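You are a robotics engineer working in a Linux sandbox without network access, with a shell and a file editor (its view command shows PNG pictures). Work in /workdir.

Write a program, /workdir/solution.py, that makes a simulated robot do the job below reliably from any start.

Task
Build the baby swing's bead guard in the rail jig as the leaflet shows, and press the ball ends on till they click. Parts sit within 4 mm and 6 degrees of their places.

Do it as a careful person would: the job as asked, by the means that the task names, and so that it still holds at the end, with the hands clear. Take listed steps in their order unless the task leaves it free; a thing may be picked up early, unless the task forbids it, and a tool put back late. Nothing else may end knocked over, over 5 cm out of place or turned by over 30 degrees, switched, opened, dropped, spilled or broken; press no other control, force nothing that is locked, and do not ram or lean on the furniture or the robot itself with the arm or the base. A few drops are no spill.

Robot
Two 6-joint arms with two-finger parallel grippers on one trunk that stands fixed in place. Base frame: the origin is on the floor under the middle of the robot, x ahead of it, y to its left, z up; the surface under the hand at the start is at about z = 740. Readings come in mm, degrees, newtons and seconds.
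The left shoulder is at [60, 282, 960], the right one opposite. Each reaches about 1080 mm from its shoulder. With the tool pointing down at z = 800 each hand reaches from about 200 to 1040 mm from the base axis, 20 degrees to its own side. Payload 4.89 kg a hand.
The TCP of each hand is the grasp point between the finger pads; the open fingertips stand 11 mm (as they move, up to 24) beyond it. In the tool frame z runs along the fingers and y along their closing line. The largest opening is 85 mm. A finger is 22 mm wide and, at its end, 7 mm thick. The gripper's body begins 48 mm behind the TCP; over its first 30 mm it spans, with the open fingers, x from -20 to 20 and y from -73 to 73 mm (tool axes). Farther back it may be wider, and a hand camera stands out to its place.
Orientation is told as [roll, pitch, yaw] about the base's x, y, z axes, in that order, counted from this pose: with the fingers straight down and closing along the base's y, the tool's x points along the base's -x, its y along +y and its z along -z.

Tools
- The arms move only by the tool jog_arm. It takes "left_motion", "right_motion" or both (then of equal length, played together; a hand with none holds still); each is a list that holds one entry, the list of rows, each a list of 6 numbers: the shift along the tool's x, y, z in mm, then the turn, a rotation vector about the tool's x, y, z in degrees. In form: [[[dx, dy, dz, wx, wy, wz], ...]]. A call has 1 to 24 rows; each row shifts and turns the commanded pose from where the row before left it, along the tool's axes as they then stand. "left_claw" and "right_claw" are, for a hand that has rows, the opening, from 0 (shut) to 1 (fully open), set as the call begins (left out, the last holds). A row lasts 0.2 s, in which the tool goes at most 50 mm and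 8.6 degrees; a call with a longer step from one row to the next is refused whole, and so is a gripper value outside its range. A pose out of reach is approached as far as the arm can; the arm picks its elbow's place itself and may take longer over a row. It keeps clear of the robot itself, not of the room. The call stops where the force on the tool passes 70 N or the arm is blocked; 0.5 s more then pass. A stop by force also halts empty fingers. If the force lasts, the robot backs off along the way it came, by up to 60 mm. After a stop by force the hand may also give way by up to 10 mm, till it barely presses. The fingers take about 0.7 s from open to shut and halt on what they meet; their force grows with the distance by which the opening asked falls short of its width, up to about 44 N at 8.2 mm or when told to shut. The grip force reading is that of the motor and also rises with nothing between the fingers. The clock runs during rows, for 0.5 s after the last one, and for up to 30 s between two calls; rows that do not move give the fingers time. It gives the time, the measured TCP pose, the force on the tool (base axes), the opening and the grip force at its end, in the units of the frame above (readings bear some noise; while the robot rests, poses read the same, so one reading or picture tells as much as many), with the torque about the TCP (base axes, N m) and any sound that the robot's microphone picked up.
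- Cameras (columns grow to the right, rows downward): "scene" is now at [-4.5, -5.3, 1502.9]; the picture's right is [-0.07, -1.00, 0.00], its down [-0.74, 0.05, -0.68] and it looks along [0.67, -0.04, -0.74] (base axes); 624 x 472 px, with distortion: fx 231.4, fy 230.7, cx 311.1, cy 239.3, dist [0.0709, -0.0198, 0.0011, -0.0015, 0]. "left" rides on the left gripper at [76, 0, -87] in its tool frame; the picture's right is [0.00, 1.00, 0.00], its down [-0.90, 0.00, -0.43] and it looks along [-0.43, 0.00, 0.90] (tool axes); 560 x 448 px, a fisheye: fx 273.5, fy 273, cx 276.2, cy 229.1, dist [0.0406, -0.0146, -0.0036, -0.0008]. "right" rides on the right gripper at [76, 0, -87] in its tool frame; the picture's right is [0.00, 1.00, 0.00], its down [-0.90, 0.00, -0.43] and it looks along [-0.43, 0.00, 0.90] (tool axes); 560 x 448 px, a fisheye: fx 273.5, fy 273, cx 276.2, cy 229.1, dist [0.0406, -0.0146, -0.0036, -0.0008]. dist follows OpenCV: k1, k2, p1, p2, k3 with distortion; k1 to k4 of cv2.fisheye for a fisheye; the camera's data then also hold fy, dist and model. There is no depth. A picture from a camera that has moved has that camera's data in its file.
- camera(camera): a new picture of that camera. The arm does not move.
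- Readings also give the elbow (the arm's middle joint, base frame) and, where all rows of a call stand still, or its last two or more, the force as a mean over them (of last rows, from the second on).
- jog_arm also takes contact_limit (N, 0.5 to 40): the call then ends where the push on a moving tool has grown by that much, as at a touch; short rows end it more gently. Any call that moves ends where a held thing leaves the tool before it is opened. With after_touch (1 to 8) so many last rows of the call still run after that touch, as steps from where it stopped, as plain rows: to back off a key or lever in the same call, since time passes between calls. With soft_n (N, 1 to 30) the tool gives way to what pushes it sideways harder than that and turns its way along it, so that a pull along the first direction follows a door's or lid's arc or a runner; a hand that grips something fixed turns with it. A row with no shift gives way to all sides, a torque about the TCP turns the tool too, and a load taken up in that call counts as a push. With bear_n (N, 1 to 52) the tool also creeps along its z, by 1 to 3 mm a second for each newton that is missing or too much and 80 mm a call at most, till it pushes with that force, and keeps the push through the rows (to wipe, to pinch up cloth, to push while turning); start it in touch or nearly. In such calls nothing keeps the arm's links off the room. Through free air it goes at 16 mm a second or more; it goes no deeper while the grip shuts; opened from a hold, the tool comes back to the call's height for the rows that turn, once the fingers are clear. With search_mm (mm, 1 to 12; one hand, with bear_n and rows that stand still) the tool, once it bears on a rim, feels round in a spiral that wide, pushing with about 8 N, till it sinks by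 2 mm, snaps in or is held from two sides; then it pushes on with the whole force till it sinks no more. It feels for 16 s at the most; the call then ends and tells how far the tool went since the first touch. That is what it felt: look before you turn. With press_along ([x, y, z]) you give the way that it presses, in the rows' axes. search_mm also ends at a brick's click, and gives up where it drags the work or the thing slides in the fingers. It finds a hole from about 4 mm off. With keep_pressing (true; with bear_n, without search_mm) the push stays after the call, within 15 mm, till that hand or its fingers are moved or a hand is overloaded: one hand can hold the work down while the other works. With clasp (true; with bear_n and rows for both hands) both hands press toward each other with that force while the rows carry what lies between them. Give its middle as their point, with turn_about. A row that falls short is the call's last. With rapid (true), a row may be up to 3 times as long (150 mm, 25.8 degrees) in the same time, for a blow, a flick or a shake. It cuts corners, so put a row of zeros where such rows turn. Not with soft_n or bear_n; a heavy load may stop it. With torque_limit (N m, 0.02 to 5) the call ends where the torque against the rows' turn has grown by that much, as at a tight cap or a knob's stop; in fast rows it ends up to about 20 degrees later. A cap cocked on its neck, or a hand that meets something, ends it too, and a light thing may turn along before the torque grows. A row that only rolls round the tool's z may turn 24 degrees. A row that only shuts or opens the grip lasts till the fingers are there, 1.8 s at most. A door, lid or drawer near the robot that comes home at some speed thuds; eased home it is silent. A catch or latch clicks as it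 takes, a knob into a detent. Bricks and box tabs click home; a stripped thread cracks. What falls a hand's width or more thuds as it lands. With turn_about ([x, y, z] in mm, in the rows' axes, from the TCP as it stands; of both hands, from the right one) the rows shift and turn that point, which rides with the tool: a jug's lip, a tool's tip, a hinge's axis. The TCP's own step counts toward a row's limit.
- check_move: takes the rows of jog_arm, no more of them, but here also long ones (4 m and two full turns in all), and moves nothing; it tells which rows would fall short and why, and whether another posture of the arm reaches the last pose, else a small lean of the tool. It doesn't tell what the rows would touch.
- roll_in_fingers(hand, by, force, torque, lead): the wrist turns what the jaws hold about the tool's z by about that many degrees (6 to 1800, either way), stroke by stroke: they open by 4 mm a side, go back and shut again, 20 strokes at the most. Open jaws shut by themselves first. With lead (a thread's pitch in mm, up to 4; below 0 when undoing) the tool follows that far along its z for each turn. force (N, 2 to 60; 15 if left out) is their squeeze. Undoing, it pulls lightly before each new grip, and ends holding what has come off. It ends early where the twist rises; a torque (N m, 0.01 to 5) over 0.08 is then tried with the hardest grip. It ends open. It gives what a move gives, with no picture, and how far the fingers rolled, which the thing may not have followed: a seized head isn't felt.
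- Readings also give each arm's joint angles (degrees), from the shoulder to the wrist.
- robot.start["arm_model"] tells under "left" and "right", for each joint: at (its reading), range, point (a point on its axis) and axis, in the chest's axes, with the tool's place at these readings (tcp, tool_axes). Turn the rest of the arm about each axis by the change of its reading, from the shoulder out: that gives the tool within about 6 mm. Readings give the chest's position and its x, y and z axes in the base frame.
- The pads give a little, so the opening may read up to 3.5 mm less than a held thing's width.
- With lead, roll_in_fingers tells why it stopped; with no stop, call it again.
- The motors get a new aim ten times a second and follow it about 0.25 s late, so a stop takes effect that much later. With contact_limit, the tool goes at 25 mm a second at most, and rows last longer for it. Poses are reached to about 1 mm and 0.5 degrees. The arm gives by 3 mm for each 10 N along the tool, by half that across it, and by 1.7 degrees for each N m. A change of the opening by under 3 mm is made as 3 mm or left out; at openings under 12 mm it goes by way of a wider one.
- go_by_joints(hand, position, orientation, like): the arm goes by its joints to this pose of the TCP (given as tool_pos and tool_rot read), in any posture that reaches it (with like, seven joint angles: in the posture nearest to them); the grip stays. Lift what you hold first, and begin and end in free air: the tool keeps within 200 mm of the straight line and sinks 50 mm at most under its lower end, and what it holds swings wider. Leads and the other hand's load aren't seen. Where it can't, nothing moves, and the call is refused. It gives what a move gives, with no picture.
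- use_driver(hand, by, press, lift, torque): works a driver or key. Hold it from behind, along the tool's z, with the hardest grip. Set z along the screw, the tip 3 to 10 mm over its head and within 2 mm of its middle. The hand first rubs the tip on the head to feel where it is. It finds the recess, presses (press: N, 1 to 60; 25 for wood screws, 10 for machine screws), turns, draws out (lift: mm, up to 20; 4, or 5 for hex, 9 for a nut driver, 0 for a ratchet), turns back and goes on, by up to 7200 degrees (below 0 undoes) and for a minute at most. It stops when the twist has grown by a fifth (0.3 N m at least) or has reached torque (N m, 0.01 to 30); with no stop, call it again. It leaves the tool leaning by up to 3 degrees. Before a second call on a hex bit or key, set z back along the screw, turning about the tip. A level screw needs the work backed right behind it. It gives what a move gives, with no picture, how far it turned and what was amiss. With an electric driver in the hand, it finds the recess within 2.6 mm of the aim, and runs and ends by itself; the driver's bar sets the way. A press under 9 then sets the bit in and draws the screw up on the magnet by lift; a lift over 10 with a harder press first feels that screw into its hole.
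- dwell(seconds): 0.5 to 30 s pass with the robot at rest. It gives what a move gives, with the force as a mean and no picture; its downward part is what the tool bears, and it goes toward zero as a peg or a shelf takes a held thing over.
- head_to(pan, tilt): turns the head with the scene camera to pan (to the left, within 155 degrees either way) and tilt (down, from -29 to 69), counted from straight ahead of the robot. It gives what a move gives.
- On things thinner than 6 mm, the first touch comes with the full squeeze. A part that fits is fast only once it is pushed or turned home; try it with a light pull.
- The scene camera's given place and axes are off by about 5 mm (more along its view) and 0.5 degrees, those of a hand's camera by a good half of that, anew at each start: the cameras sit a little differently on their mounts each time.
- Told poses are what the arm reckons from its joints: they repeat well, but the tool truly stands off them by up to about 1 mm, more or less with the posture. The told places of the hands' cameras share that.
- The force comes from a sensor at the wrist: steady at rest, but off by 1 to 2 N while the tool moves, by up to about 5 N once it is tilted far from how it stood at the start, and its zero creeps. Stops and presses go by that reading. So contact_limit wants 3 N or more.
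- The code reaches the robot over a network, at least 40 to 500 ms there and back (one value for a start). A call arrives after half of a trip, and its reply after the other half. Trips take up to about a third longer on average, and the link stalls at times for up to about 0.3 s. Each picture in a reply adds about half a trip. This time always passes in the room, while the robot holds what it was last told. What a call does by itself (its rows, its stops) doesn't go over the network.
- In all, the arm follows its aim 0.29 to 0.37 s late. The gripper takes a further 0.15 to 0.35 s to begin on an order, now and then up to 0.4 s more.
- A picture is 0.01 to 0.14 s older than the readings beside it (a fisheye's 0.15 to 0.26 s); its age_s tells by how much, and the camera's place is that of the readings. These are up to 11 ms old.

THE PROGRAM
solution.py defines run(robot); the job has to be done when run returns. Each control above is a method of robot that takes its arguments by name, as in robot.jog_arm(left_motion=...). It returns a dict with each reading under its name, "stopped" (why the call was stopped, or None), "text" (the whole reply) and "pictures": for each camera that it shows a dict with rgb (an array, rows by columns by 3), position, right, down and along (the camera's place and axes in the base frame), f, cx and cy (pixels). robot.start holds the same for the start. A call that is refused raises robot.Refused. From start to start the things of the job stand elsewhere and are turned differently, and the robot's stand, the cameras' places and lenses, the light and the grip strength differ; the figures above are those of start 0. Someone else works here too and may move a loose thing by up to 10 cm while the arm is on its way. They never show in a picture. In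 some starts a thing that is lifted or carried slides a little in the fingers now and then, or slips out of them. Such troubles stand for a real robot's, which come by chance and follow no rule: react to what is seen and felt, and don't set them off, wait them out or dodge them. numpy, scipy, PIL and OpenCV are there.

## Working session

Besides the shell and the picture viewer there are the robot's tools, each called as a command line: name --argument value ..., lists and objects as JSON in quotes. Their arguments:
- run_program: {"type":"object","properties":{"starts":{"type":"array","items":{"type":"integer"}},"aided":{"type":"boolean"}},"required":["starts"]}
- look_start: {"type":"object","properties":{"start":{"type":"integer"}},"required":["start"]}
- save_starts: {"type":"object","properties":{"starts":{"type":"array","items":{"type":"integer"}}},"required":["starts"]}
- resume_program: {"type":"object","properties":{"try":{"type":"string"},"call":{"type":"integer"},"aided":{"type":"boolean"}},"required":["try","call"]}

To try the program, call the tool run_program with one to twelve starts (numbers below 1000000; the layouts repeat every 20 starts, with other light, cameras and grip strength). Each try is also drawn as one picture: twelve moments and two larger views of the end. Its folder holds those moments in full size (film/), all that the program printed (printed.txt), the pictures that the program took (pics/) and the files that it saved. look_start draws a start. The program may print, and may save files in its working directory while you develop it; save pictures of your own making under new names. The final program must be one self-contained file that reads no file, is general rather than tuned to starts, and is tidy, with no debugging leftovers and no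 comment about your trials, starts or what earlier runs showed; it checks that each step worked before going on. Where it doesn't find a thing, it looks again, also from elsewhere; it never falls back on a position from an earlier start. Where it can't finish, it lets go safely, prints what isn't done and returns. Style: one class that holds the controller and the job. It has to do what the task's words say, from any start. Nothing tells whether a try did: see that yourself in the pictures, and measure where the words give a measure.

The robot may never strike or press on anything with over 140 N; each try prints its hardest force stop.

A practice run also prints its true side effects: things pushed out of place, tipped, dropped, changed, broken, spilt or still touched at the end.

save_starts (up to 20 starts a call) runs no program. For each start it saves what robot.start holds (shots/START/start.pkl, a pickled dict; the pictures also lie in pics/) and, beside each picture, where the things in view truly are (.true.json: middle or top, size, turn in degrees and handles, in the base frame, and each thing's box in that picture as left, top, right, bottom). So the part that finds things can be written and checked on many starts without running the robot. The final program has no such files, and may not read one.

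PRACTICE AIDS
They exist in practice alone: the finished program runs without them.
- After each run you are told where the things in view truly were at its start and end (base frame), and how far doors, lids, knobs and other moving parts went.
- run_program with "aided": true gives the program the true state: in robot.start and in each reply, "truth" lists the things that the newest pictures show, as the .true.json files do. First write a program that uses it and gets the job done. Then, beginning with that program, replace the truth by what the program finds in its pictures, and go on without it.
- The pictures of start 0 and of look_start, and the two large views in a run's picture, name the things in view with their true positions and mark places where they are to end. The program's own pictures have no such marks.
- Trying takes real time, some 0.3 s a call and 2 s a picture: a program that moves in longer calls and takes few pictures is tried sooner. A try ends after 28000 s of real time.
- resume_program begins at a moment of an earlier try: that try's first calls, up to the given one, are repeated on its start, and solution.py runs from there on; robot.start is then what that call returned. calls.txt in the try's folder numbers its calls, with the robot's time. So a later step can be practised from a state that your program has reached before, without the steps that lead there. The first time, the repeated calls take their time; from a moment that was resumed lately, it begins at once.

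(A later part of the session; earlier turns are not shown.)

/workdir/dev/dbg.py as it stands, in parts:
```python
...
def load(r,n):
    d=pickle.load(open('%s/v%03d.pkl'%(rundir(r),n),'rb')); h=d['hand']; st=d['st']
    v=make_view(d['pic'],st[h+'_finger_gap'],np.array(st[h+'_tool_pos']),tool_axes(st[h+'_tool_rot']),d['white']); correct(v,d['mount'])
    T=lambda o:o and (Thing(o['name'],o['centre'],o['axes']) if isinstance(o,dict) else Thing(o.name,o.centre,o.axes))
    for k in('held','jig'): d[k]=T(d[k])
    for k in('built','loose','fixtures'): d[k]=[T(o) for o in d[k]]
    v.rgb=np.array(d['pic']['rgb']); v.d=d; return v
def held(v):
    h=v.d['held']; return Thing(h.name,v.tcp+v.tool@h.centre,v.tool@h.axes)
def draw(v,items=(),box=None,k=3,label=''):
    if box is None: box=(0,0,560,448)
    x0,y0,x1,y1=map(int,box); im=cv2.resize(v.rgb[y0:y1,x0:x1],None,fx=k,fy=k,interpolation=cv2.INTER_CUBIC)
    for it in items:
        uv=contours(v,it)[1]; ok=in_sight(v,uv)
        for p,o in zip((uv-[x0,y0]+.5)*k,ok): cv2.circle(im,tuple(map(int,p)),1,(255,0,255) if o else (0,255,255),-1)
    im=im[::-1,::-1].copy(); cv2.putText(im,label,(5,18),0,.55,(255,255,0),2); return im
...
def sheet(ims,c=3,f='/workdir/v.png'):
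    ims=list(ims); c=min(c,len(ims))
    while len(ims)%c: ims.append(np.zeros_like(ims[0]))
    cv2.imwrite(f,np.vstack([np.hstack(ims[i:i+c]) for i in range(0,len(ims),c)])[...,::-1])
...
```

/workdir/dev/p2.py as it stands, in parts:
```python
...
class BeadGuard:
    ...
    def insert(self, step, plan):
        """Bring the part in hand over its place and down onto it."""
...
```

```bash
cd /workdir/dev; cat > /tmp/x.py <<'E'
import sys; sys.path.insert(0,'/workdir/dev')
from dbg import *
ims=[]
for r,n in (('022_start246',106),('022_start246',107),('022_start238',116),('022_start239',104),('022_start242',106)):
    v=load(r,n); ims.append(draw(v,[held(v)],(180,190,380,400),1.9,r[-3:]+' %d'%n))
sheet(ims,5)
E
python /tmp/x.py; grep -h " hold " ../runs/02[02]*/log.txt | awk '{for(i=1;i<=NF;i++) if($i=="sup" && $(i+1)<0.6) print}' | cut -c1-120 | head -20; grep -h "travel" ../runs/02[02]*/log.txt | awk '$7>20' | cut -c1-100 | head -30
```

```text
511   hold [0.5,0.0,23.6] d [0.0,0.0,0.0] [0.0,0.0,0.0] sup 0.49 seen 0.50 gap 26.0
341   hold [-0.5,-0.1,18.2] d [-0.2,-0.1,0.0] [0.0,0.0,0.0] sup 0.55 seen 0.67 gap 38.8
544   hold [-0.3,0.5,16.4] d [-0.2,0.5,0.0] [0.0,0.0,0.0] sup 0.59 seen 0.66 gap 28.4
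570   hold [3.2,-0.1,26.3] d [-0.1,-0.1,0.0] [0.0,0.0,-0.1] sup 0.51 seen 0.75 gap 25.9
576   hold [3.0,0.0,26.8] d [-0.1,0.1,0.5] [-0.1,-0.1,0.0] sup 0.51 seen 0.75 gap 25.9
108   hold [1.3,-0.3,16.7] d [0.3,-0.3,0.0] [0.0,0.0,0.0] sup 0.51 seen 0.63 gap 28.5
548   hold [1.9,0.0,17.3] d [0.0,0.0,0.0] [0.0,0.0,0.0] sup 0.48 seen 0.60 gap 28.8
554   hold [1.9,0.0,17.3] d [0.0,0.0,0.0] [0.0,0.0,0.0] sup 0.47 seen 0.59 gap 28.8
427   hold [0.4,0.1,14.8] d [0.0,0.0,0.0] [0.0,0.0,0.0] sup 0.50 seen 0.56 gap 28.4
510   hold [0.6,0.4,14.0] d [0.4,0.1,-0.6] [0.0,0.8,0.0] sup 0.54 seen 0.66 gap 28.4
570   hold [1.3,0.1,15.7] d [0.5,0.1,0.0] [0.0,0.0,0.0] sup 0.55 seen 0.62 gap 28.4
644   hold [2.5,0.2,16.8] d [-0.1,0.2,0.0] [0.0,0.0,0.0] sup 0.59 seen 0.62 gap 28.7
322   hold [1.1,0.0,20.2] d [0.0,0.0,0.0] [0.0,0.0,0.0] sup 0.41 seen 0.77 gap 38.8
415   hold [2.1,0.3,11.8] d [2.4,0.3,-2.7] [0.0,2.8,0.0] sup 0.58 seen 0.64 gap 28.4
116   hold [0.7,0.0,16.0] d [0.0,0.0,0.0] [0.0,0.0,0.0] sup 0.45 seen 0.60 gap 28.4
421   hold [0.2,-0.1,23.8] d [0.0,0.0,0.0] [0.0,0.0,0.0] sup 0.45 seen 0.50 gap 26.0
425   hold [1.1,-0.2,16.4] d [0.0,0.0,0.0] [0.0,0.0,0.0] sup 0.22 seen 0.65 gap 28.4
450   hold [0.2,-0.3,23.7] d [0.0,0.0,0.0] [0.0,0.0,0.0] sup 0.38 seen 0.50 gap 26.0
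482   hold [0.5,-0.5,14.9] d [0.0,0.0,0.0] [0.0,0.0,0.0] sup 0.30 seen 0.63 gap 28.8
713   hold [-0.3,0.1,17.0] d [0.0,0.0,0.0] [0.0,0.0,0.0] sup 0.27 seen 0.59 gap 25.6
64   travel 3 z 838.0 cost 192.0 [454.2,-143.6,838.0,0.0,0.0,90.0]
68   travel 3 z 838.0 cost 192.0 [454.2,-143.6,838.0,0.0,0.0,-90.0]
176   travel 3 z 913.9 cost 27.0 [749.4,60.1,916.7,0.0,-0.2,0.0]
71   travel 4 z 833.0 cost 48.0 [561.1,-281.4,833.0,0.0,0.0,90.0]
76   travel 4 z 833.0 cost 48.0 [561.1,-281.4,833.0,0.0,0.0,-90.0]
84   travel 3 z 860.0 cost 108.0 [611.1,-201.4,878.0,0.0,0.0,0.0]
409   travel 3 z 950.0 cost 245.6 [881.5,284.7,829.0,0.0,-12.0,0.0]
420   travel 3 z 951.3 cost 197.5 [597.3,-19.6,951.3,0.2,-12.1,0.0]
750   travel 3 z 829.0 cost 968.1 [903.6,-245.3,829.0,0.0,-12.0,0.0]
764   travel 3 z 860.0 cost 1921.2 [597.3,0.4,950.8,-0.2,-12.2,0.0]
```

View /workdir/v.png

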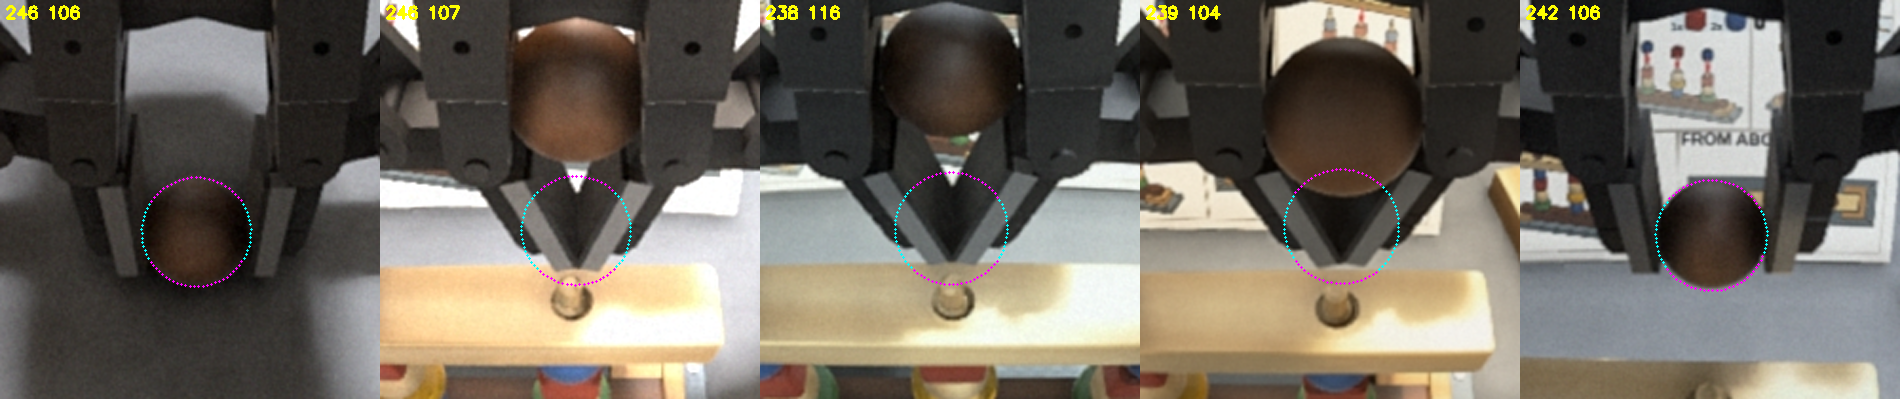

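```bash
cd /workdir; cp solution.py dev/sol_022.py; grep -E " (66[89]|67[0-8])\.[0-9] s" runs/022_start246/calls.txt | tr '\n' ';'; echo; grep -E " (70[5-9]|71[0-4])\.[0-9] s" runs/022_start238/calls.txt | tr '\n' ';'; echo;  grep -E " (68[7-9]|69[0-6])\.[0-9] s" runs/022_start239/calls.txt | tr '\n' ';'; cd dev; python - <<'E'
from dbg import *
for r,ns in (('022_start246',(106,107)),('022_start238',(115,116)),('022_start239',(103,104))):
    for n in ns:
        st=load(r,n).d['st']; print(r,n,st['right_finger_gap'],st['right_finger_force'],st['right_ft_force'])
E
```

```text
435 669.0 s jog_arm;436 671.2 s jog_arm;437 671.3 s camera;438 672.5 s jog_arm;439 674.1 s jog_arm;440 676.9 s jog_arm;441 677.0 s camera;442 678.5 s jog_arm;
450 705.6 s jog_arm;451 707.2 s jog_arm;452 707.3 s camera;453 708.5 s jog_arm;454 710.2 s jog_arm;455 713.0 s jog_arm;456 713.1 s camera;457 714.6 s jog_arm;
424 687.0 s jog_arm;425 688.8 s jog_arm;426 689.0 s camera;427 690.3 s jog_arm;428 692.0 s jog_arm;429 695.4 s jog_arm;430 695.5 s camera;022_start246 106 27.3 42.1 [-0.4, 0.1, -0.3]
022_start246 107 21.7 33.0 [-0.5, -0.3, -0.4]
022_start238 115 27.6 28.5 [-0.1, 0.0, -0.6]
022_start238 116 25.6 18.7 [0.3, 0.0, -0.6]
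022_start239 103 27.6 32.4 [-0.2, -0.6, 1.0]
022_start239 104 25.2 22.5 [-0.2, -0.6, 0.0]
```

```bash
cd /workdir; cat > solution.py <<'E'
import numpy as np, cv2
def run(robot):
    ims=[]
    def snap(r):
        p=robot.camera(camera='right')['pictures']['right']; a=np.array(p['rgb'])[190:420,180:380][::-1,::-1,::-1].copy()
        cv2.putText(a,'%.0f g%.1f'%(r['right_tool_pos'][2],r['right_finger_gap']),(3,15),0,.5,(0,255,255),1); ims.append(a)
        print(r['t'],r['right_tool_pos'],r['right_finger_gap'],r['right_finger_force'],[t['centre'] for t in r.get('truth',[]) if 'ball' in t['name']][:3])
    snap(robot.start)
    for i in range(6):
        snap(robot.jog_arm(right_motion=[[[0,0,-30,0,0,0]]]))
    for i in range(5):
        snap(robot.jog_arm(right_motion=[[[0,25,0,0,0,0]]*2]))
    cv2.imwrite('s.png',np.vstack([np.hstack(ims[:6]),np.hstack(ims[6:])]))
E
```

```text
(no output)
```

resume_program --try "022_start246" --call 437

```text
start 246: the program ran to its end; ended at 686 s after 23 calls; force stops 0; side effects: guard ball is still touched; picture: runs/023_start246/film.png
truly, at the start (base frame, mm): dark bottom rail middle [669.0, 58.0, 753.0], turned -91.0 degrees; green disc bead middle [665.0, -270.0, 748.0], turned 153.0 degrees; blue barrel bead middle [1014.0, -267.0, 753.0], turned 63.0 degrees; green disc bead middle [819.0, 357.0, 748.0], turned -43.0 degrees; plain barrel bead middle [600.0, 161.0, 753.0], turned 109.0 degrees; yellow disc bead middle [506.0, 346.0, 748.0], turned -23.0 degrees; plain barrel bead middle [903.0, 404.0, 753.0], turned 30.0 degrees; red cube bead middle [965.0, 372.0, 753.0], turned -169.0 degrees; plain barrel bead middle [805.0, 185.0, 753.0], turned 14.0 degrees; red cube bead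 middle [598.0, 330.0, 753.0], turned -64.0 degrees; blue barrel bead middle [591.0, -120.0, 753.0], turned -148.0 degrees; red cube bead middle [615.0, 231.0, 753.0], turned 51.0 degrees; blue barrel bead middle [617.0, -43.0, 753.0], turned 168.0 degrees; pale top rail middle [865.0, 87.0, 750.0], turned -88.0 degrees; guard spindle middle [733.0, -172.0, 821.0], turned -87.0 degrees; guard spindle middle [778.0, -169.0, 821.0], turned -87.0 degrees
truly, at the end (base frame, mm): dark bottom rail middle [749.0, 81.0, 765.0], turned -90.0 degrees; green disc bead middle [749.0, 1.0, 786.0], turned 115.0 degrees; blue barrel bead middle [749.0, 1.0, 859.0], turned 62.0 degrees; green disc bead middle [749.0, 161.0, 786.0], turned -71.0 degrees; plain barrel bead middle [749.0, 160.0, 807.0], turned 105.0 degrees; yellow disc bead middle [749.0, 80.0, 812.0], turned -53.0 degrees; plain barrel bead middle [749.0, 80.0, 833.0], turned 5.0 degrees; red cube bead middle [749.0, 80.0, 859.0], turned 180.0 degrees; plain barrel bead middle [749.0, 1.0, 807.0], turned -22.0 degrees; red cube bead middle [749.0, 160.0, 833.0], turned -90.0 degrees; blue barrel bead middle [749.0, 160.0, 859.0], turned -148.0 degrees; red cube bead middle [749.0, 1.0, 833.0], turned 89.0 degrees; blue barrel bead middle [749.0, 80.0, 791.0], turned 138.0 degrees; pale top rail middle [749.0, 80.0, 882.0], turned 90.0 degrees; guard spindle middle [749.0, 160.0, 830.0], turned -73.0 degrees; guard spindle middle [749.0, 0.0, 830.0], turned -85.0 degrees
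671.3 [765.9, -267.0, 767.5] 27.3 41.7 []
672.5 [765.4, -267.0, 797.5] 27.3 41.9 []
673.5 [765.5, -267.1, 827.5] 27.3 41.7 []
674.6 [765.6, -266.1, 857.7] 27.3 41.3 []
675.7 [765.4, -266.3, 887.5] 27.3 41.2 []
676.8 [765.4, -266.1, 917.7] 27.3 41.6 []
677.9 [765.5, -266.2, 947.6] 27.3 41.6 []
680.2 [765.7, -216.2, 948.7] 27.3 41.3 []
681.5 [765.7, -166.3, 947.4] 27.3 41.8 []
683.7 [765.7, -116.6, 947.0] 27.3 42.0 []
685.0 [766.1, -66.2, 946.8] 27.3 41.7 []
686.3 [765.8, -16.4, 946.6] 27.3 42.0 []
```

```bash
cd /workdir; cat > solution.py <<'E'
import numpy as np, cv2
def run(robot):
    def p(r): print(r['t'],r['right_tool_pos'],r['right_finger_gap'],r['right_finger_force'],r.get('heard'),r['stopped'],r['text'].split('\n')[-1][:200])
    p(robot.start)
    p(robot.jog_arm(right_motion=[[[17/8,266/8,0,0,0,0]]*8+[[0]*6]*2]))
E
```

```text
(no output)
```

resume_program --try "022_start246" --call 439

```text
start 246: the program ran to its end; ended at 677 s after 1 calls; force stops 0; side effects: guard ball is still touched; picture: runs/024_start246/film.png
truly, at the start (base frame, mm): dark bottom rail middle [669.0, 58.0, 753.0], turned -91.0 degrees; green disc bead middle [665.0, -270.0, 748.0], turned 153.0 degrees; blue barrel bead middle [1014.0, -267.0, 753.0], turned 63.0 degrees; green disc bead middle [819.0, 357.0, 748.0], turned -43.0 degrees; plain barrel bead middle [600.0, 161.0, 753.0], turned 109.0 degrees; yellow disc bead middle [506.0, 346.0, 748.0], turned -23.0 degrees; plain barrel bead middle [903.0, 404.0, 753.0], turned 30.0 degrees; red cube bead middle [965.0, 372.0, 753.0], turned -169.0 degrees; plain barrel bead middle [805.0, 185.0, 753.0], turned 14.0 degrees; red cube bead middle [598.0, 330.0, 753.0], turned -64.0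 degrees; blue barrel bead middle [591.0, -120.0, 753.0], turned -148.0 degrees; red cube bead middle [615.0, 231.0, 753.0], turned 51.0 degrees; blue barrel bead middle [617.0, -43.0, 753.0], turned 168.0 degrees; pale top rail middle [865.0, 87.0, 750.0], turned -88.0 degrees; guard spindle middle [733.0, -172.0, 821.0], turned -87.0 degrees; guard spindle middle [778.0, -169.0, 821.0], turned -87.0 degrees
truly, at the end (base frame, mm): dark bottom rail middle [749.0, 81.0, 765.0], turned -90.0 degrees; green disc bead middle [749.0, 1.0, 786.0], turned 115.0 degrees; blue barrel bead middle [749.0, 1.0, 859.0], turned 62.0 degrees; green disc bead middle [749.0, 161.0, 786.0], turned -71.0 degrees; plain barrel bead middle [749.0, 160.0, 807.0], turned 105.0 degrees; yellow disc bead middle [749.0, 80.0, 812.0], turned -53.0 degrees; plain barrel bead middle [749.0, 80.0, 833.0], turned 5.0 degrees; red cube bead middle [749.0, 80.0, 859.0], turned 180.0 degrees; plain barrel bead middle [749.0, 1.0, 807.0], turned -22.0 degrees; red cube bead middle [749.0, 160.0, 833.0], turned -90.0 degrees; blue barrel bead middle [749.0, 160.0, 859.0], turned -148.0 degrees; red cube bead middle [749.0, 1.0, 833.0], turned 89.0 degrees; blue barrel bead middle [749.0, 80.0, 791.0], turned 138.0 degrees; pale top rail middle [749.0, 80.0, 882.0], turned 90.0 degrees; guard spindle middle [749.0, 0.0, 830.0], turned -85.0 degrees; ball end middle [749.0, -1.0, 933.0], turned 102.0 degrees
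674.1 [765.0, -266.1, 949.5] 27.3 42.0 None None head pan, tilt: [6.6, 49.4]
676.9 [748.3, -0.6, 948.6] 27.3 41.9 None None head pan, tilt: [6.6, 49.4]
```

```bash
cd /workdir && cat dev/mk.sh && dev/mk.sh && wc -l dev/p1.py dev/p2.py && cat dev/p1.py
```

```text
#!/bin/bash
cd /workdir
if [ "$1" = final ]; then cat dev/p1.py dev/p2.py | grep -v '#DBG' | python -c "
import sys,re
s=sys.stdin.read()
s=re.sub(r'\n\n\n+(    [#d@])',r'\n\n\1',s)
sys.stdout.write(s)" > solution.py; else cat dev/p1.py dev/p2.py > solution.py; fi
python -c "import ast;ast.parse(open('/workdir/solution.py').read())" && wc -l solution.py
1172 solution.py
  597 dev/p1.py
  575 dev/p2.py
 1172 total
"""Builds the baby swing's bead guard in the rail jig, guided by the hand cameras and by touch."""
import math
from contextlib import suppress
from functools import lru_cache, partial
from itertools import product
from types import SimpleNamespace

import cv2
import numpy as np
from scipy.optimize import least_squares
from scipy.spatial.transform import Rotation

# ---------------------------------------------------------------- geometry (mm, degrees)

TABLE = 740.0
UP = np.array([0.0, 0.0, 1.0])
TOOL_AT_REST = np.diag([-1.0, 1.0, -1.0])


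def vec(*values):
    return np.array(values, float)


def turn(rotvec):
    return cv2.Rodrigues(np.radians(np.asarray(rotvec, float)))[0]


def about_z(angle):
    return turn([0, 0, angle])


def tool_axes(rpy):
    return turn([0, 0, rpy[2]]) @ turn([0, rpy[1], 0]) @ turn([rpy[0], 0, 0]) @ TOOL_AT_REST


def heading(direction):
    return float(np.degrees(np.arctan2(direction[1], direction[0])))


def wrap(angle, period=360.0):
    return (angle + period / 2) % period - period / 2


def unit(v):
    return v / (np.linalg.norm(v, axis=-1, keepdims=True) + 1e-12)


def at_height(point, z):
    return vec(point[0], point[1], z)


def apart(a, b):
    """The level distance between two points."""
    return float(np.hypot(a[0] - b[0], a[1] - b[1]))


def revolve(profile, sides=40):
    angles = np.arange(sides) * 2 * np.pi / sides
    return np.array([[r * np.cos(a), r * np.sin(a), z] for r, z in profile for a in angles])


def barrel(r_mid, r_end, height):
    return revolve([(r_mid - (r_mid - r_end) * s * s, s * height / 2) for s in np.linspace(-1, 1, 9)])


def dome(radius, lowest, step, sides):
    return revolve([(radius * np.cos(a), radius * np.sin(a)) for a in np.radians(range(lowest, 91, step))], sides)


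def box(xs, ys, zs):
    return np.array([[x, y, z] for x in xs for y in ys for z in zs], float)


def rounded_box(size, radius):
    corners, ball = box(*[(radius - s / 2, s / 2 - radius) for s in size]), dome(radius, -90, 30, 12)
    return np.unique(np.round([c + p for c in corners for p in ball if (c * p).min() > -1e-6], 4), axis=0)


def finger_reach(gap):
    """How far the fingertips stand beyond the TCP at this opening."""
    return 11.0 + 57.0 * (np.sqrt(1 - ((gap / 2 - 5) / 57.0) ** 2) - 0.753)


# ---------------------------------------------------------------- the parts

def kind(colour, width, middle, period, solids, holes=()):
    """colour: hue and usual strength; middle: its height over the table; period: of its symmetry (0: round)."""
    return SimpleNamespace(hue=colour[0], strength=colour[1], width=width, middle=middle, period=period,
                           solids=solids, holes=holes)


def rail(colour, height):
    return kind(colour, 30, height / 2, 180, [rounded_box((259.4, 29.7, height - 0.2), 1.5)],
                [revolve([(5.5, height / 2)], 20) + vec(along, 0, 0) for along in HOLES])


def jig_pockets():
    blocks = []
    for end in (-1, 1):
        blocks.append(box((end * 131.2, end * 142.8), (-27.8, 27.8), (-7, 6.4)))
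        blocks += [box((end * 101.2, end * 131.2), (s * 16.2, s * 27.8), (-7, 6.4)) for s in (-1, 1)]
    return blocks


HOLES = (80, 0, -80)   # along a rail, from the left
PALE, DARK = (71, 0.2), (51, 0.3)
DISC, BARREL = barrel(19.4, 18, 15.8), barrel(14.4, 11, 26)
SHAFT, PEG = revolve([(5, -73.5), (5, 62.5)], 20), revolve([(3.5, 62.5), (3.5, 73.5)], 20)
KINDS = {
    "green disc": kind((139, 0.25), 39, 8, 0, [DISC]),
    "yellow disc": kind((82, 0.5), 39, 8, 0, [DISC]),
    "blue barrel": kind((-119, 0.35), 29, 13, 0, [BARREL]),
    "plain barrel": kind(PALE, 29, 13, 0, [BARREL]),
    "red cube": kind((38, 0.6), 26, 13, 90, [rounded_box((25.7, 25.7, 25.7), 3)]),
    "ball": kind(DARK, 28, 10.5, 0, [dome(13.9, -50, 7, 40)]),
    "dark rail": rail(DARK, 26),
    "pale rail": rail(PALE, 20),
    "spindle": kind(PALE, 10, 81.5, 0, [SHAFT, PEG]),
    "jig": kind(PALE, 56, 19, 180, jig_pockets()),
    "plate": kind(PALE, 74, 19, 180, [box((-156, 156), (-38, 38), (-19, -7))]),
    "leaflet": kind(PALE, 420, 0, 360, [np.vstack([box((0, 300), (-212, 212), [0]), box([150], (-212, 212), [260])])]),
    "wall": kind(PALE, 0, 0, 360, [box((0, 100), (-900, 900), (0, 900))]),
    "stand": kind(PALE, 50, 14, 180, [box((-67.4, 67.4), (-25, 25), (-14, 13.5))]),
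}

LAYERS = (("green disc", "blue barrel", "green disc"),
          ("plain barrel", "yellow disc", "plain barrel"),
          ("red cube", "plain barrel", "red cube"),
          ("blue barrel", "red cube", "blue barrel"))
BEADS = sorted({name for layer in LAYERS for name in layer})
SMALL = (*BEADS, "ball")
LOWEST_ON_SPINDLE = TABLE + 121   # of the TCP, where the spindle's peg nearly meets the palm


class Thing:
    def __init__(self, name, centre, axes=np.eye(3)):
        self.name, self.centre, self.axes = name, np.array(centre, float), axes


def carried(item, old, new):
    """Where a thing comes to be if it moves along with another."""
    change = new.axes @ old.axes.T
    return Thing(item.name, new.centre + change @ (item.centre - old.centre), change @ item.axes)


def placed(item, solids=None):
    return [solid @ item.axes.T + item.centre for solid in (KINDS[item.name].solids if solids is None else solids)]


def yaw_of(item):
    return heading(item.axes[:, 0])


# ---------------------------------------------------------------- pictures

OPPONENTS = np.float32([[1, -1, 0], [0.5, 0.5, -1], [1 / 3, 1 / 3, 1 / 3]]).T


def project(view, points):
    """Pixels of points in a hand camera's fisheye picture."""
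    x, y, z = np.moveaxis((np.asarray(points, float) - view.origin) @ view.axes, -1, 0)
    k, r = view.dist, np.hypot(x, y) + 1e-9
    t = np.arctan2(r, z)
    t2 = np.minimum(t * t, 1.7)
    s = t * (1 + t2 * (k[0] + t2 * (k[1] + t2 * (k[2] + t2 * k[3])))) / r
    return np.stack([x * s, y * s], -1) * view.focal + view.middle


def sample(image, uv, mode=cv2.INTER_LINEAR):
    grid = np.asarray(uv, np.float32)
    grid = grid if grid.ndim == 3 else grid.reshape(1, -1, 2)
    out = cv2.remap(image, grid[..., 0], grid[..., 1], mode)
    return out if np.ndim(uv) == 3 else out[0]


def in_sight(view, uv):
    return sample(view.open, uv, cv2.INTER_NEAREST) > 0


def make_view(picture, gap, tcp, tool, white=None):
    """A picture made ready for measuring. white is the table's colour in this camera, if it is known already."""
    view = SimpleNamespace(dist=picture["dist"], focal=vec(picture["f"], picture["fy"]),
                           middle=vec(picture["cx"], picture["cy"]), tcp=tcp, tool=tool)
    view.told = (np.array(picture["position"], float), np.stack([picture[k] for k in ("right", "down", "along")], 1))
    view.origin, view.axes = view.told
    rgb = np.asarray(picture["rgb"], np.float32)
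    view.open = clear_of_gripper(view, rgb.shape[:2], gap)
    view.trust = view.open * np.float32(np.where(rgb[..., 1] < 245, 1, 0.3))
    view.colour = rgb @ OPPONENTS
    logs = np.log(cv2.GaussianBlur(rgb, (0, 0), 0.7) + 10)
    view.white = table_colour(view, logs) if white is None else white
    logs -= view.white
    red, green, blue = np.moveaxis(logs, -1, 0)
    clipped = np.clip((rgb[..., 0] - 225) / 20, 0, 1)
    logs[..., 0] += clipped * np.maximum(green + 0.33 * (green - blue) - red, 0)   # the red that bright wood loses
    view.chroma = logs @ OPPONENTS[:, :2]
    return view


def table_colour(view, logs):
    uv = project(view, box(range(350, 750, 10), range(-300, 300, 10), [TABLE]))
    colours = sample(logs, uv[in_sight(view, uv)])
    colours = colours[colours.max(1) <= np.percentile(colours.max(1), 60)]
    return np.median(colours - colours.mean(1, keepdims=True), 0)


def clear_of_gripper(view, shape, gap):
    """A mask of the pixels that show the room, not the gripper or the lens's rim."""
    rows, cols = np.indices(shape)
    mask = np.zeros(shape, np.uint8)
    mask[3:385, 3:-3] = 1
    mask[np.hypot(cols - view.middle[0], rows - view.middle[1]) > 283] = 0
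    tip = finger_reach(gap)
    for side in (-1, 1):
        pad = box((-12, 12.5), (side * (gap / 2 - 1), side * (gap / 2 + 12)), (tip - 60, tip + 2.5))
        links = box((-20, 20), (side * (gap / 2 + 2), side * 90), (tip - 60, tip - 36))
        for solid in (pad, links):
            uv = project(view, view.tcp + solid @ view.tool.T)
            cv2.fillConvexPoly(mask, cv2.convexHull(np.round(uv).astype(np.int32)), 0)
    return mask


def correct(view, mount):
    """Apply a camera's mounting error (shift in mm, turn in degrees, in its own axes)."""
    origin, axes = view.told
    view.origin, view.axes = origin + axes @ mount[:3], axes @ turn(mount[3:])
    return view


def tint(chroma, name):
    """How well colours match a kind of part, from 0 to 1."""
    part = KINDS[name]
    along, across = np.moveaxis(chroma @ np.float32(about_z(part.hue)[:2, :2]), -1, 0)
    return np.clip(along / part.strength, 0, 1) * np.exp(-(across / (0.045 + 0.13 * np.abs(along))) ** 2)


def outline(view, solids, spacing=2.5):
    """Points along the outline of a union of convex solids, their pixels and the outward normals there."""
    ahead = unit(np.vstack(solids).mean(0) - view.origin)
    across = unit(np.cross(ahead, [0.3, 0.1, 0.2]))
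    plane = np.stack([across, np.cross(ahead, across)], 1) * view.focal[0]
    flats = [(s - view.origin) @ plane / np.maximum((s - view.origin) @ ahead, 5)[:, None] for s in solids]
    hulls = [cv2.convexHull(f.astype(np.float32), returnPoints=False).ravel() for f in flats]
    points, tangents = [], []
    for i, (solid, flat, hull) in enumerate(zip(solids, flats, hulls)):
        start, end = hull, np.roll(hull, -1)
        lengths = np.linalg.norm(flat[end] - flat[start], axis=1)
        run = np.r_[0, np.cumsum(lengths)]
        count = min(int(run[-1] / spacing) + 8, 400)
        along = (np.arange(count) + 0.5) * run[-1] / count
        edge = np.searchsorted(run, along) - 1
        share = ((along - run[edge]) / lengths[edge])[:, None]
        a, b = start[edge], end[edge]
        spot, keep = flat[a] + share * (flat[b] - flat[a]), np.ones(count, bool)
        for j, (other, ring) in enumerate(zip(flats, hulls)):
            if j != i:
                side = unit(np.roll(other[ring], -1, 0) - other[ring])
                offset = spot[:, None] - other[ring]
                keep &= (offset[..., 0] * side[:, 1] - offset[..., 1] * side[:, 0]).max(1) > 1.5
        points.append((solid[a] + share * (solid[b] - solid[a]))[keep])
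        tangents.append(unit(solid[b] - solid[a])[keep])
    points, tangents = np.vstack(points), np.vstack(tangents)
    uv = project(view, points)
    step = unit(project(view, points + 0.1 * tangents) - uv)
    return points, uv, np.stack([step[:, 1], -step[:, 0]], 1)


def contours(view, item):
    """A thing's outline and the rims of its holes, with the normals pointing off the material."""
    rims = [outline(view, [rim]) for rim in placed(item, KINDS[item.name].holes)]
    return [np.vstack(column) for column in zip(outline(view, placed(item)), *[(p, uv, -n) for p, uv, n in rims])]


def find_edges(view, uv, normals, hue, reach):
    """Along each normal, the offset at which the thing's colour ends, and how sharply it does."""
    t = np.arange(-reach - 0.75, reach + 0.76, 0.25)
    line = uv[:, None] + t[None, :, None] * normals[:, None]
    sideways = 0.7 * normals[:, None, ::-1] * [-1, 1]
    profile = sum(sample(view.colour, line + s * sideways, cv2.INTER_CUBIC) for s in (-1, 0, 1)) / 3
    fall, t = profile[:, :-6] - profile[:, 6:], t[3:-3]
    fading = fall[..., :2] @ about_z(hue)[:2, 0]
    score = np.maximum(fading, -0.6 * fading) + 0.2 * np.abs(fall[..., 2])
    rows = np.arange(len(uv))
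    best = np.clip((score * (1 - 0.3 * (t / reach) ** 2)).argmax(1), 1, len(t) - 2)
    a, b, c = score[rows, best - 1], score[rows, best], score[rows, best + 1]
    return t[best] + 0.25 * np.clip(0.5 * (a - c) / np.minimum(a - 2 * b + c, -1e-6), -1, 1), b


def fit(views, guess, slack, frame=np.eye(3), reaches=(6, 4, 2.5, 2, 2), pivot=None, riders=()):
    """Move a thing till its outline lies on the pictures' edges.

    slack: how far it may be off along and about the axes of frame (0 holds it).
    riders: further pairs of a view and a thing that moves along with this one.
    In the result, seen is the share of the outline in sight, support the share of that which met
    an edge, and match how well the colour inside the outline suits the thing."""
    item = Thing(guess.name, guess.centre, guess.axes)
    slack, total = np.array(slack, float), np.zeros(6)
    arm = np.zeros(3) if pivot is None else (pivot - guess.centre) @ guess.axes
    for reach in reaches:
        rows, offsets, strengths, colours, count = [], [], [], [], 0
        hinge = item.centre + item.axes @ arm
        for view, part in [(view, guess) for view in views] + list(riders):
            points, uv, normals = contours(view, carried(part, guess, item))
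            count += len(uv)
            keep = in_sight(view, uv)
            if keep.sum() < 4:
                continue
            points, uv, normals = points[keep], uv[keep], normals[keep]
            offset, strength = find_edges(view, uv, normals, KINDS[part.name].hue, reach)
            pull = np.stack([((project(view, points + 0.1 * e) - uv) * normals).sum(1) * 10 for e in np.eye(3)], 1)
            rows.append(np.c_[pull @ frame, np.radians(np.cross(points - hinge, pull) @ frame)] * slack)
            offsets.append(offset)
            strengths.append(strength)
            inside = uv - normals * 3 * np.linalg.norm(pull, axis=1, keepdims=True)
            colours.append(tint(sample(view.chroma, inside), part.name))
        if not rows:
            item.support = item.seen = item.match = 0.0
            return item
        rows, offsets, strengths = np.vstack(rows), np.concatenate(offsets), np.concatenate(strengths)
        step, sharp = np.zeros(6), np.clip(strengths / 8, 0.01, 1) ** 2
        for _ in range(8):
            weight = sharp / (1 + ((offsets - rows @ step) / (reach / 5)) ** 2)
            normal = rows.T @ (rows * weight[:, None]) + np.eye(6)
            step = np.linalg.solve(normal, rows.T @ (weight * offsets) - total)
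        total += step
        move = step * slack
        item.axes = turn(frame @ move[3:]) @ item.axes
        item.centre = hinge + frame @ move[:3] - item.axes @ arm
        item.support = float(np.mean((np.abs(offsets - rows @ step) < 0.8) & (strengths > 3.5)))
        item.seen = len(offsets) / count
        item.match = float(np.mean(np.concatenate(colours)))
    return item


# ---------------------------------------------------------------- finding things on the table

CELL = 3.0


def template(name, yaw):
    """A top view of a kind of part that rewards its colour inside its outline and punishes it just outside."""
    solids = [s[:, :2] / CELL for s in placed(Thing(name, (0, 0, 0), about_z(yaw)))]
    half = int(np.abs(np.vstack(solids)).max()) + 7
    inside = np.zeros((2 * half + 1, 2 * half + 1), np.uint8)
    for solid in solids:
        cv2.fillConvexPoly(inside, cv2.convexHull(np.int32(np.round((solid + half) * 16))), 1, shift=4)
    distance = cv2.distanceTransform(1 - inside, cv2.DIST_L2, 3)
    margin = (distance > 1.5) & (distance < 5)
    return np.float32(inside / inside.sum() - margin / margin.sum())


def scan(views, name, middle, span, count):
    """The likeliest places of a kind of part within span of middle, judged by colour alone."""
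    part, steps = KINDS[name], np.arange(-span, span, CELL)
    grid = np.dstack([*np.meshgrid(middle[0] + steps, middle[1] + steps), np.full((len(steps),) * 2, TABLE + part.middle)])
    total, weights = 0.0, 1e-3
    for view in views:
        uv = project(view, grid)
        weight = sample(view.trust, uv) * unit(view.origin - grid)[..., 2] ** 6
        total, weights = total + weight * tint(sample(view.chroma, uv), name), weights + weight
    yaws = np.arange(0, part.period or 1, 15 if part.period == 90 else 4)
    scores = np.array([cv2.filter2D(np.float32(total / weights), -1, template(name, yaw)) for yaw in yaws])
    best = scores.max(0)
    peaks = np.argwhere((best == cv2.dilate(best, np.ones((13, 13)))) & (best > 0.12))
    peaks = sorted(map(tuple, peaks), key=lambda peak: -best[peak])[:count]
    return [(Thing(name, grid[peak], about_z(yaws[scores[:, peak[0], peak[1]].argmax()])), best[peak]) for peak in peaks]


def best_views(views, item, count=2):
    def merit(view):
        return in_sight(view, outline(view, placed(item), 10)[1]).mean() ** 2 * unit(view.origin - item.centre)[2]
    return sorted(views, key=merit, reverse=True)[:count]


def level_slack(name, shift):
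    return [shift, shift, 0, 0, 0, {0: 0, 90: 15, 180: 3}[KINDS[name].period]]


def find(views, name, middle, span, count):
    """Parts of one kind that stand on the table, the surest first."""
    found = []
    for guess, score in scan(views, name, middle, span, count + 4):
        fits = [fit([view], guess, level_slack(name, 5)) for view in best_views(views, guess)]
        item = max(fits, key=lambda f: f.support * f.seen)
        item.quality = item.support ** 2 * item.seen * np.sqrt(score * item.match)
        found.append(item)
    return sorted(found, key=lambda item: -item.quality)


def find_leaflet(views, jig):
    """The leaflet leans behind the jig: it is where the paper is brighter than the table along its lower rim."""
    slope, square = vec(0.5, 0, 0.866), wrap(yaw_of(jig) - 90, 180)
    foot = box([0], range(-195, 200, 30), [0])
    sides = [(s * slope + vec(0, 210 * side, 0), vec(0, 7 * side, 0)) for s in range(20, 150, 20) for side in (-1, 1)]
    inner = np.vstack([foot + 8 * slope, [point - out for point, out in sides]])
    outer = np.vstack([foot - vec(7, 0, 0), [point + out for point, out in sides]])
    places = at_height(jig.centre, TABLE) + box(range(100, 260, 5), range(-120, 121, 5), [0]) @ about_z(square).T
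    turns = [about_z(square + angle) for angle in range(-6, 7, 3)]
    scores = np.zeros((len(turns), len(places)))
    for view, (index, axes) in product(views, enumerate(turns)):
        a, b = (project(view, places[:, None] + rim @ axes.T) for rim in (inner, outer))
        contrast = np.log((sample(view.colour, a)[..., 2] + 10) / (sample(view.colour, b)[..., 2] + 10))
        scores[index] += (np.clip(contrast, -0.3, 0.3) * in_sight(view, a) * in_sight(view, b)).sum(1)
    index, place = np.unravel_index(scores.argmax(), scores.shape)
    return Thing("leaflet", places[place], turns[index])


def without(view, things):
    """A copy of a view with the pixels that show these things left out."""
    view, free = SimpleNamespace(**vars(view)), np.ones_like(view.open)
    for item in things:
        uv = outline(view, [np.vstack(placed(item))])[1]
        cv2.fillPoly(free, [np.int32(np.round(uv))], 0)
    free = cv2.erode(free, np.ones((5, 5)))
    view.open, view.trust = view.open * free, view.trust * free
    return view


def calibrate(views, beads, mount):
    """The mounting error of a camera that makes its views of some beads agree with each other."""
    beads = [Thing(bead.name, bead.centre, bead.axes) for bead in beads]
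    for reaches in ((12, 8, 4, 2.5, 2), (4, 2.5, 2)):
        sightings = []
        for view, (index, bead) in product(views, enumerate(beads)):
            if np.linalg.norm(bead.centre - correct(view, mount).origin) < 420:
                found = fit([view], bead, level_slack(bead.name, 8), reaches=reaches)
                if found.support > 0.8 and found.seen > 0.97:
                    sightings.append((view, index, project(view, found.centre)))
        if len(sightings) < 8:
            return None

        def misfit(x):
            shifts = x[6:].reshape(-1, 2) @ np.eye(2, 3)
            errors = [project(correct(view, x[:6]), beads[i].centre + shifts[i]) - uv for view, i, uv in sightings]
            return np.concatenate([*errors, 0.15 * x[:6] / [3, 3, 3, 0.3, 0.3, 0.3], 0.01 * x[6:]])
        x = least_squares(misfit, np.r_[mount, np.zeros(2 * len(beads))], loss="soft_l1", f_scale=0.3).x
        mount = x[:6]
        for bead, shift in zip(beads, x[6:].reshape(-1, 2)):
            bead.centre[:2] += shift
    return mount


# ---------------------------------------------------------------- reach and room
# A pose is the TCP's x, y, z, roll, pitch and yaw.

SIDE = {"left": 1, "right": -1}
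SHOULDER = {hand: vec(60, 420 * side, 960) for hand, side in SIDE.items()}
LEANS = (0, 12, -12, 24, -24, 32)
JOINT = dome(44, -90, 30, 8)


def tool_pose(point, yaw=0.0, lean=0.0):
    return vec(*point, 0, -lean, yaw)


def raised(pose, by):
    return pose + vec(0, 0, by, 0, 0, 0)


def at_level(pose, z):
    return raised(pose, z - pose[2])


def wrist(hand, pose):
    """The wrist's middle as seen from the shoulder, the ways of its two links and the arm's azimuth."""
    side, (ax, ay, az) = SIDE[hand], tool_axes(pose[3:])[:, 2]
    x, y, z = pose[:3] - vec(242 * ax, 242 * ay, 242 * az) - SHOULDER[hand]
    azimuth = math.atan2(y, x) + side * math.asin(min(133 / math.hypot(x, y), 1))
    nx, ny = -math.sin(azimuth), math.cos(azimuth)
    back = vec(az * ny, -az * nx, ay * nx - ax * ny)
    return vec(x, y, z), back / math.hypot(*back), vec(side * nx, side * ny, 0), math.degrees(azimuth)


def stretch(hand, pose):
    """How far the forearm's end is from the shoulder at this pose; infinite where the arm can't take it."""
    middle, back, out, azimuth = wrist(hand, pose)
    length = math.hypot(*middle + 100 * back + 133 * out)
    return length if 175 < length < 806 and abs(pose[5] - azimuth) < 163 else np.inf


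def block(xs, ys, zs):
    """Points all over the faces of a box."""
    points = box(*[np.linspace(a, b, int((b - a) / 9) + 2) for a, b in (xs, ys, zs)])
    return np.unique(points[((points == points.min(0)) | (points == points.max(0))).any(1)], axis=0)


@lru_cache
def gripper_points(gap):
    """Points all over the gripper and its camera, in the tool's axes."""
    tip, half = finger_reach(gap), gap / 2
    finger = np.vstack([block((-11, 11), (half, half + 7), (-15, tip)), block((-8, 8), (half, half + 13), (-15, tip - 8)),
                        block((-20, 20), (10, half + 14), (-60, -14)), block((-10, 10), (half, half + 33), (-45, -18)),
                        block((-13, 13), (20, 52 + half / 2), (-62, -45)), block((-13, 13), (20, 70), (-88, -62))])
    body = revolve([(45, z) for z in (-290, -245, -200, -160, -120, -90, -56)] + [(30, -56), (15, -56)])
    return np.vstack([finger, finger * [1, -1, 1], body, block((-20, 20), (-30, 30), (-48, -48)),
                      block((45, 98), (-26, 26), (-110, -68))])


def off_leaflet(leaflet, points):
    """The least level distance from points to the leaflet, which stands like a tent."""
    x, y, z = ((points - leaflet.centre) @ leaflet.axes).T
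    depth = 150 - 0.577 * (z - 3)
    return np.hypot(np.maximum(np.abs(x - 150) - depth, 0), np.maximum(np.abs(y) - 212, 0))[depth > 0].min(initial=255)


def off_wall(wall, points):
    """The least distance from points to the wall; those that would rise into the window sill have less room."""
    return ((wall.centre - points) @ wall.axes[:, 0] - 40 * (points[:, 2] > TABLE + 190)).min()


def room(things):
    """A function that tells the least level distance from points to any of these things that is as high."""
    rules = {"leaflet": off_leaflet, "wall": off_wall}
    solids = [solid for item in things if item.name not in rules for solid in placed(item)]
    tops = [np.round(solid[:, 2].max()) for solid in solids]
    levels, corner = np.unique(tops), vec(100, -650)
    free, maps = np.ones((650, 550), np.uint8), [np.full((650, 550), 255, np.uint8)]
    for level in levels[::-1]:
        for solid in (solid for solid, top in zip(solids, tops) if top == level):
            cv2.fillConvexPoly(free, cv2.convexHull(np.int32(np.round((solid[:, :2] - corner) * 8))), 0, shift=4)
        maps.insert(0, cv2.convertScaleAbs(cv2.distanceTransform(free, cv2.DIST_L2, 3), alpha=2))
    maps = np.array(maps)

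    def distance(points):
        cols, rows = np.clip(np.round((points[:, :2] - corner) / 2), 0, (549, 649)).astype(int).T
        least = float(maps[np.searchsorted(levels, points[:, 2] - 3), rows, cols].min())
        return min([least] + [rules[item.name](item, points) for item in things if item.name in rules])
    return distance


def in_pose(points, pose):
    return pose[:3] + points @ tool_axes(pose[3:]).T


def arm_points(hand, pose, tool):
    """Points all over the wrist, and those of the tool, at a pose."""
    middle, back, out, _ = wrist(hand, pose)
    joints = SHOULDER[hand] + middle + np.array([(60, 0), (130, 0), (100, 60), (100, 120), (100, 165)]) @ [back, out]
    return np.vstack([in_pose(tool, pose), (joints[:, None] + JOINT).reshape(-1, 3)])


def top_of(item):
    return np.vstack(placed(item))[:, 2].max()


def bottom_of(item):
    return np.vstack(placed(item))[:, 2].min()


def yaws_for(name, base):
    period = KINDS[name].period
    return [yaw for yaw in (base + period * np.arange(-6, 7) if period else np.arange(-165, 166, 15)) if abs(yaw) < 172]


def grasp_pose(item, yaw, lean, shift):
    """The fingertips stand just over the table; a cube and a spindle are taken higher up, to go lower on the jig."""
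    tips = bottom_of(item) + {"red cube": 12, "spindle": 96, "pale rail": 6, "dark rail": 6}.get(item.name, 3)
    angle = np.radians(lean)
    z = tips + finger_reach(KINDS[item.name].width) * np.cos(angle) + 11 * abs(np.sin(angle))
    point = item.centre + shift * item.axes[:, 0] - 12 * tool_axes([0, -lean, yaw])[:, 2]
    return tool_pose(at_height(point, z), yaw, lean)


def comfort(hand, pose, high, distance, gap):
    """The cost of going down to a pose from a height: it grows with a stretched arm and with little room."""
    length = max(stretch(hand, pose), stretch(hand, at_level(pose, high)))
    if length == np.inf:
        return np.inf
    free = distance(arm_points(hand, pose, gripper_points(gap)))
    return max(length - 770, 0) / 8 + max(14 - free, 0) ** 2 / 3 + (100 if free < 2 else 0) + abs(pose[5]) / 45


def plan_move(item, goal, around_item, around_goal, failed):
    """The easiest way to take a thing up and to set it upright at its goal, unlike the plans that failed on it."""
    best, long = SimpleNamespace(cost=np.inf), "rail" in item.name
    failed = [plan for plan in failed if apart(plan.item.centre, item.centre) < 8]
    high = 940 if item.name == "spindle" else 960
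    for hand, lean, shift, play in product(SIDE, LEANS, (0, -20, 20, -40, 40) if long else (0,), (14, 8)):
        gap = KINDS[item.name].width + play
        base = abs(lean) / 2 + (3 if lean < 0 else 0) + abs(shift) / 5 + (14 - play)
        base += sum(10 + 10 * ((hand, lean, shift) == (plan.hand, plan.lean, plan.shift)) for plan in failed)
        if base >= best.cost:
            continue
        grasps = [grasp_pose(item, yaw, lean, shift) for yaw in yaws_for(item.name, yaw_of(item))]
        costs = [base + comfort(hand, grasp, high, around_item, gap)
                 + sum(15 for plan in failed if abs(wrap(grasp[5] - plan.yaw, 180)) < 40) for grasp in grasps]
        for index in np.argsort(costs)[:2 if long else 1]:
            grasp = grasps[index]
            for yaw in yaws_for(item.name, yaw_of(goal)) if costs[index] < best.cost else ():
                point = goal.centre + about_z(yaw - grasp[5]) @ (grasp[:3] - item.centre)
                if item.name in BEADS and bottom_of(goal) > TABLE + 5:
                    point[2] = max(point[2], LOWEST_ON_SPINDLE)
                cost = costs[index] + comfort(hand, tool_pose(point, yaw, lean), high, around_goal, gap)
                if cost < best.cost:
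                    best = SimpleNamespace(cost=cost, hand=hand, item=item, gap=gap, yaw=grasp[5], lean=lean,
                                           shift=shift, last_yaw=yaw)
    return best
```

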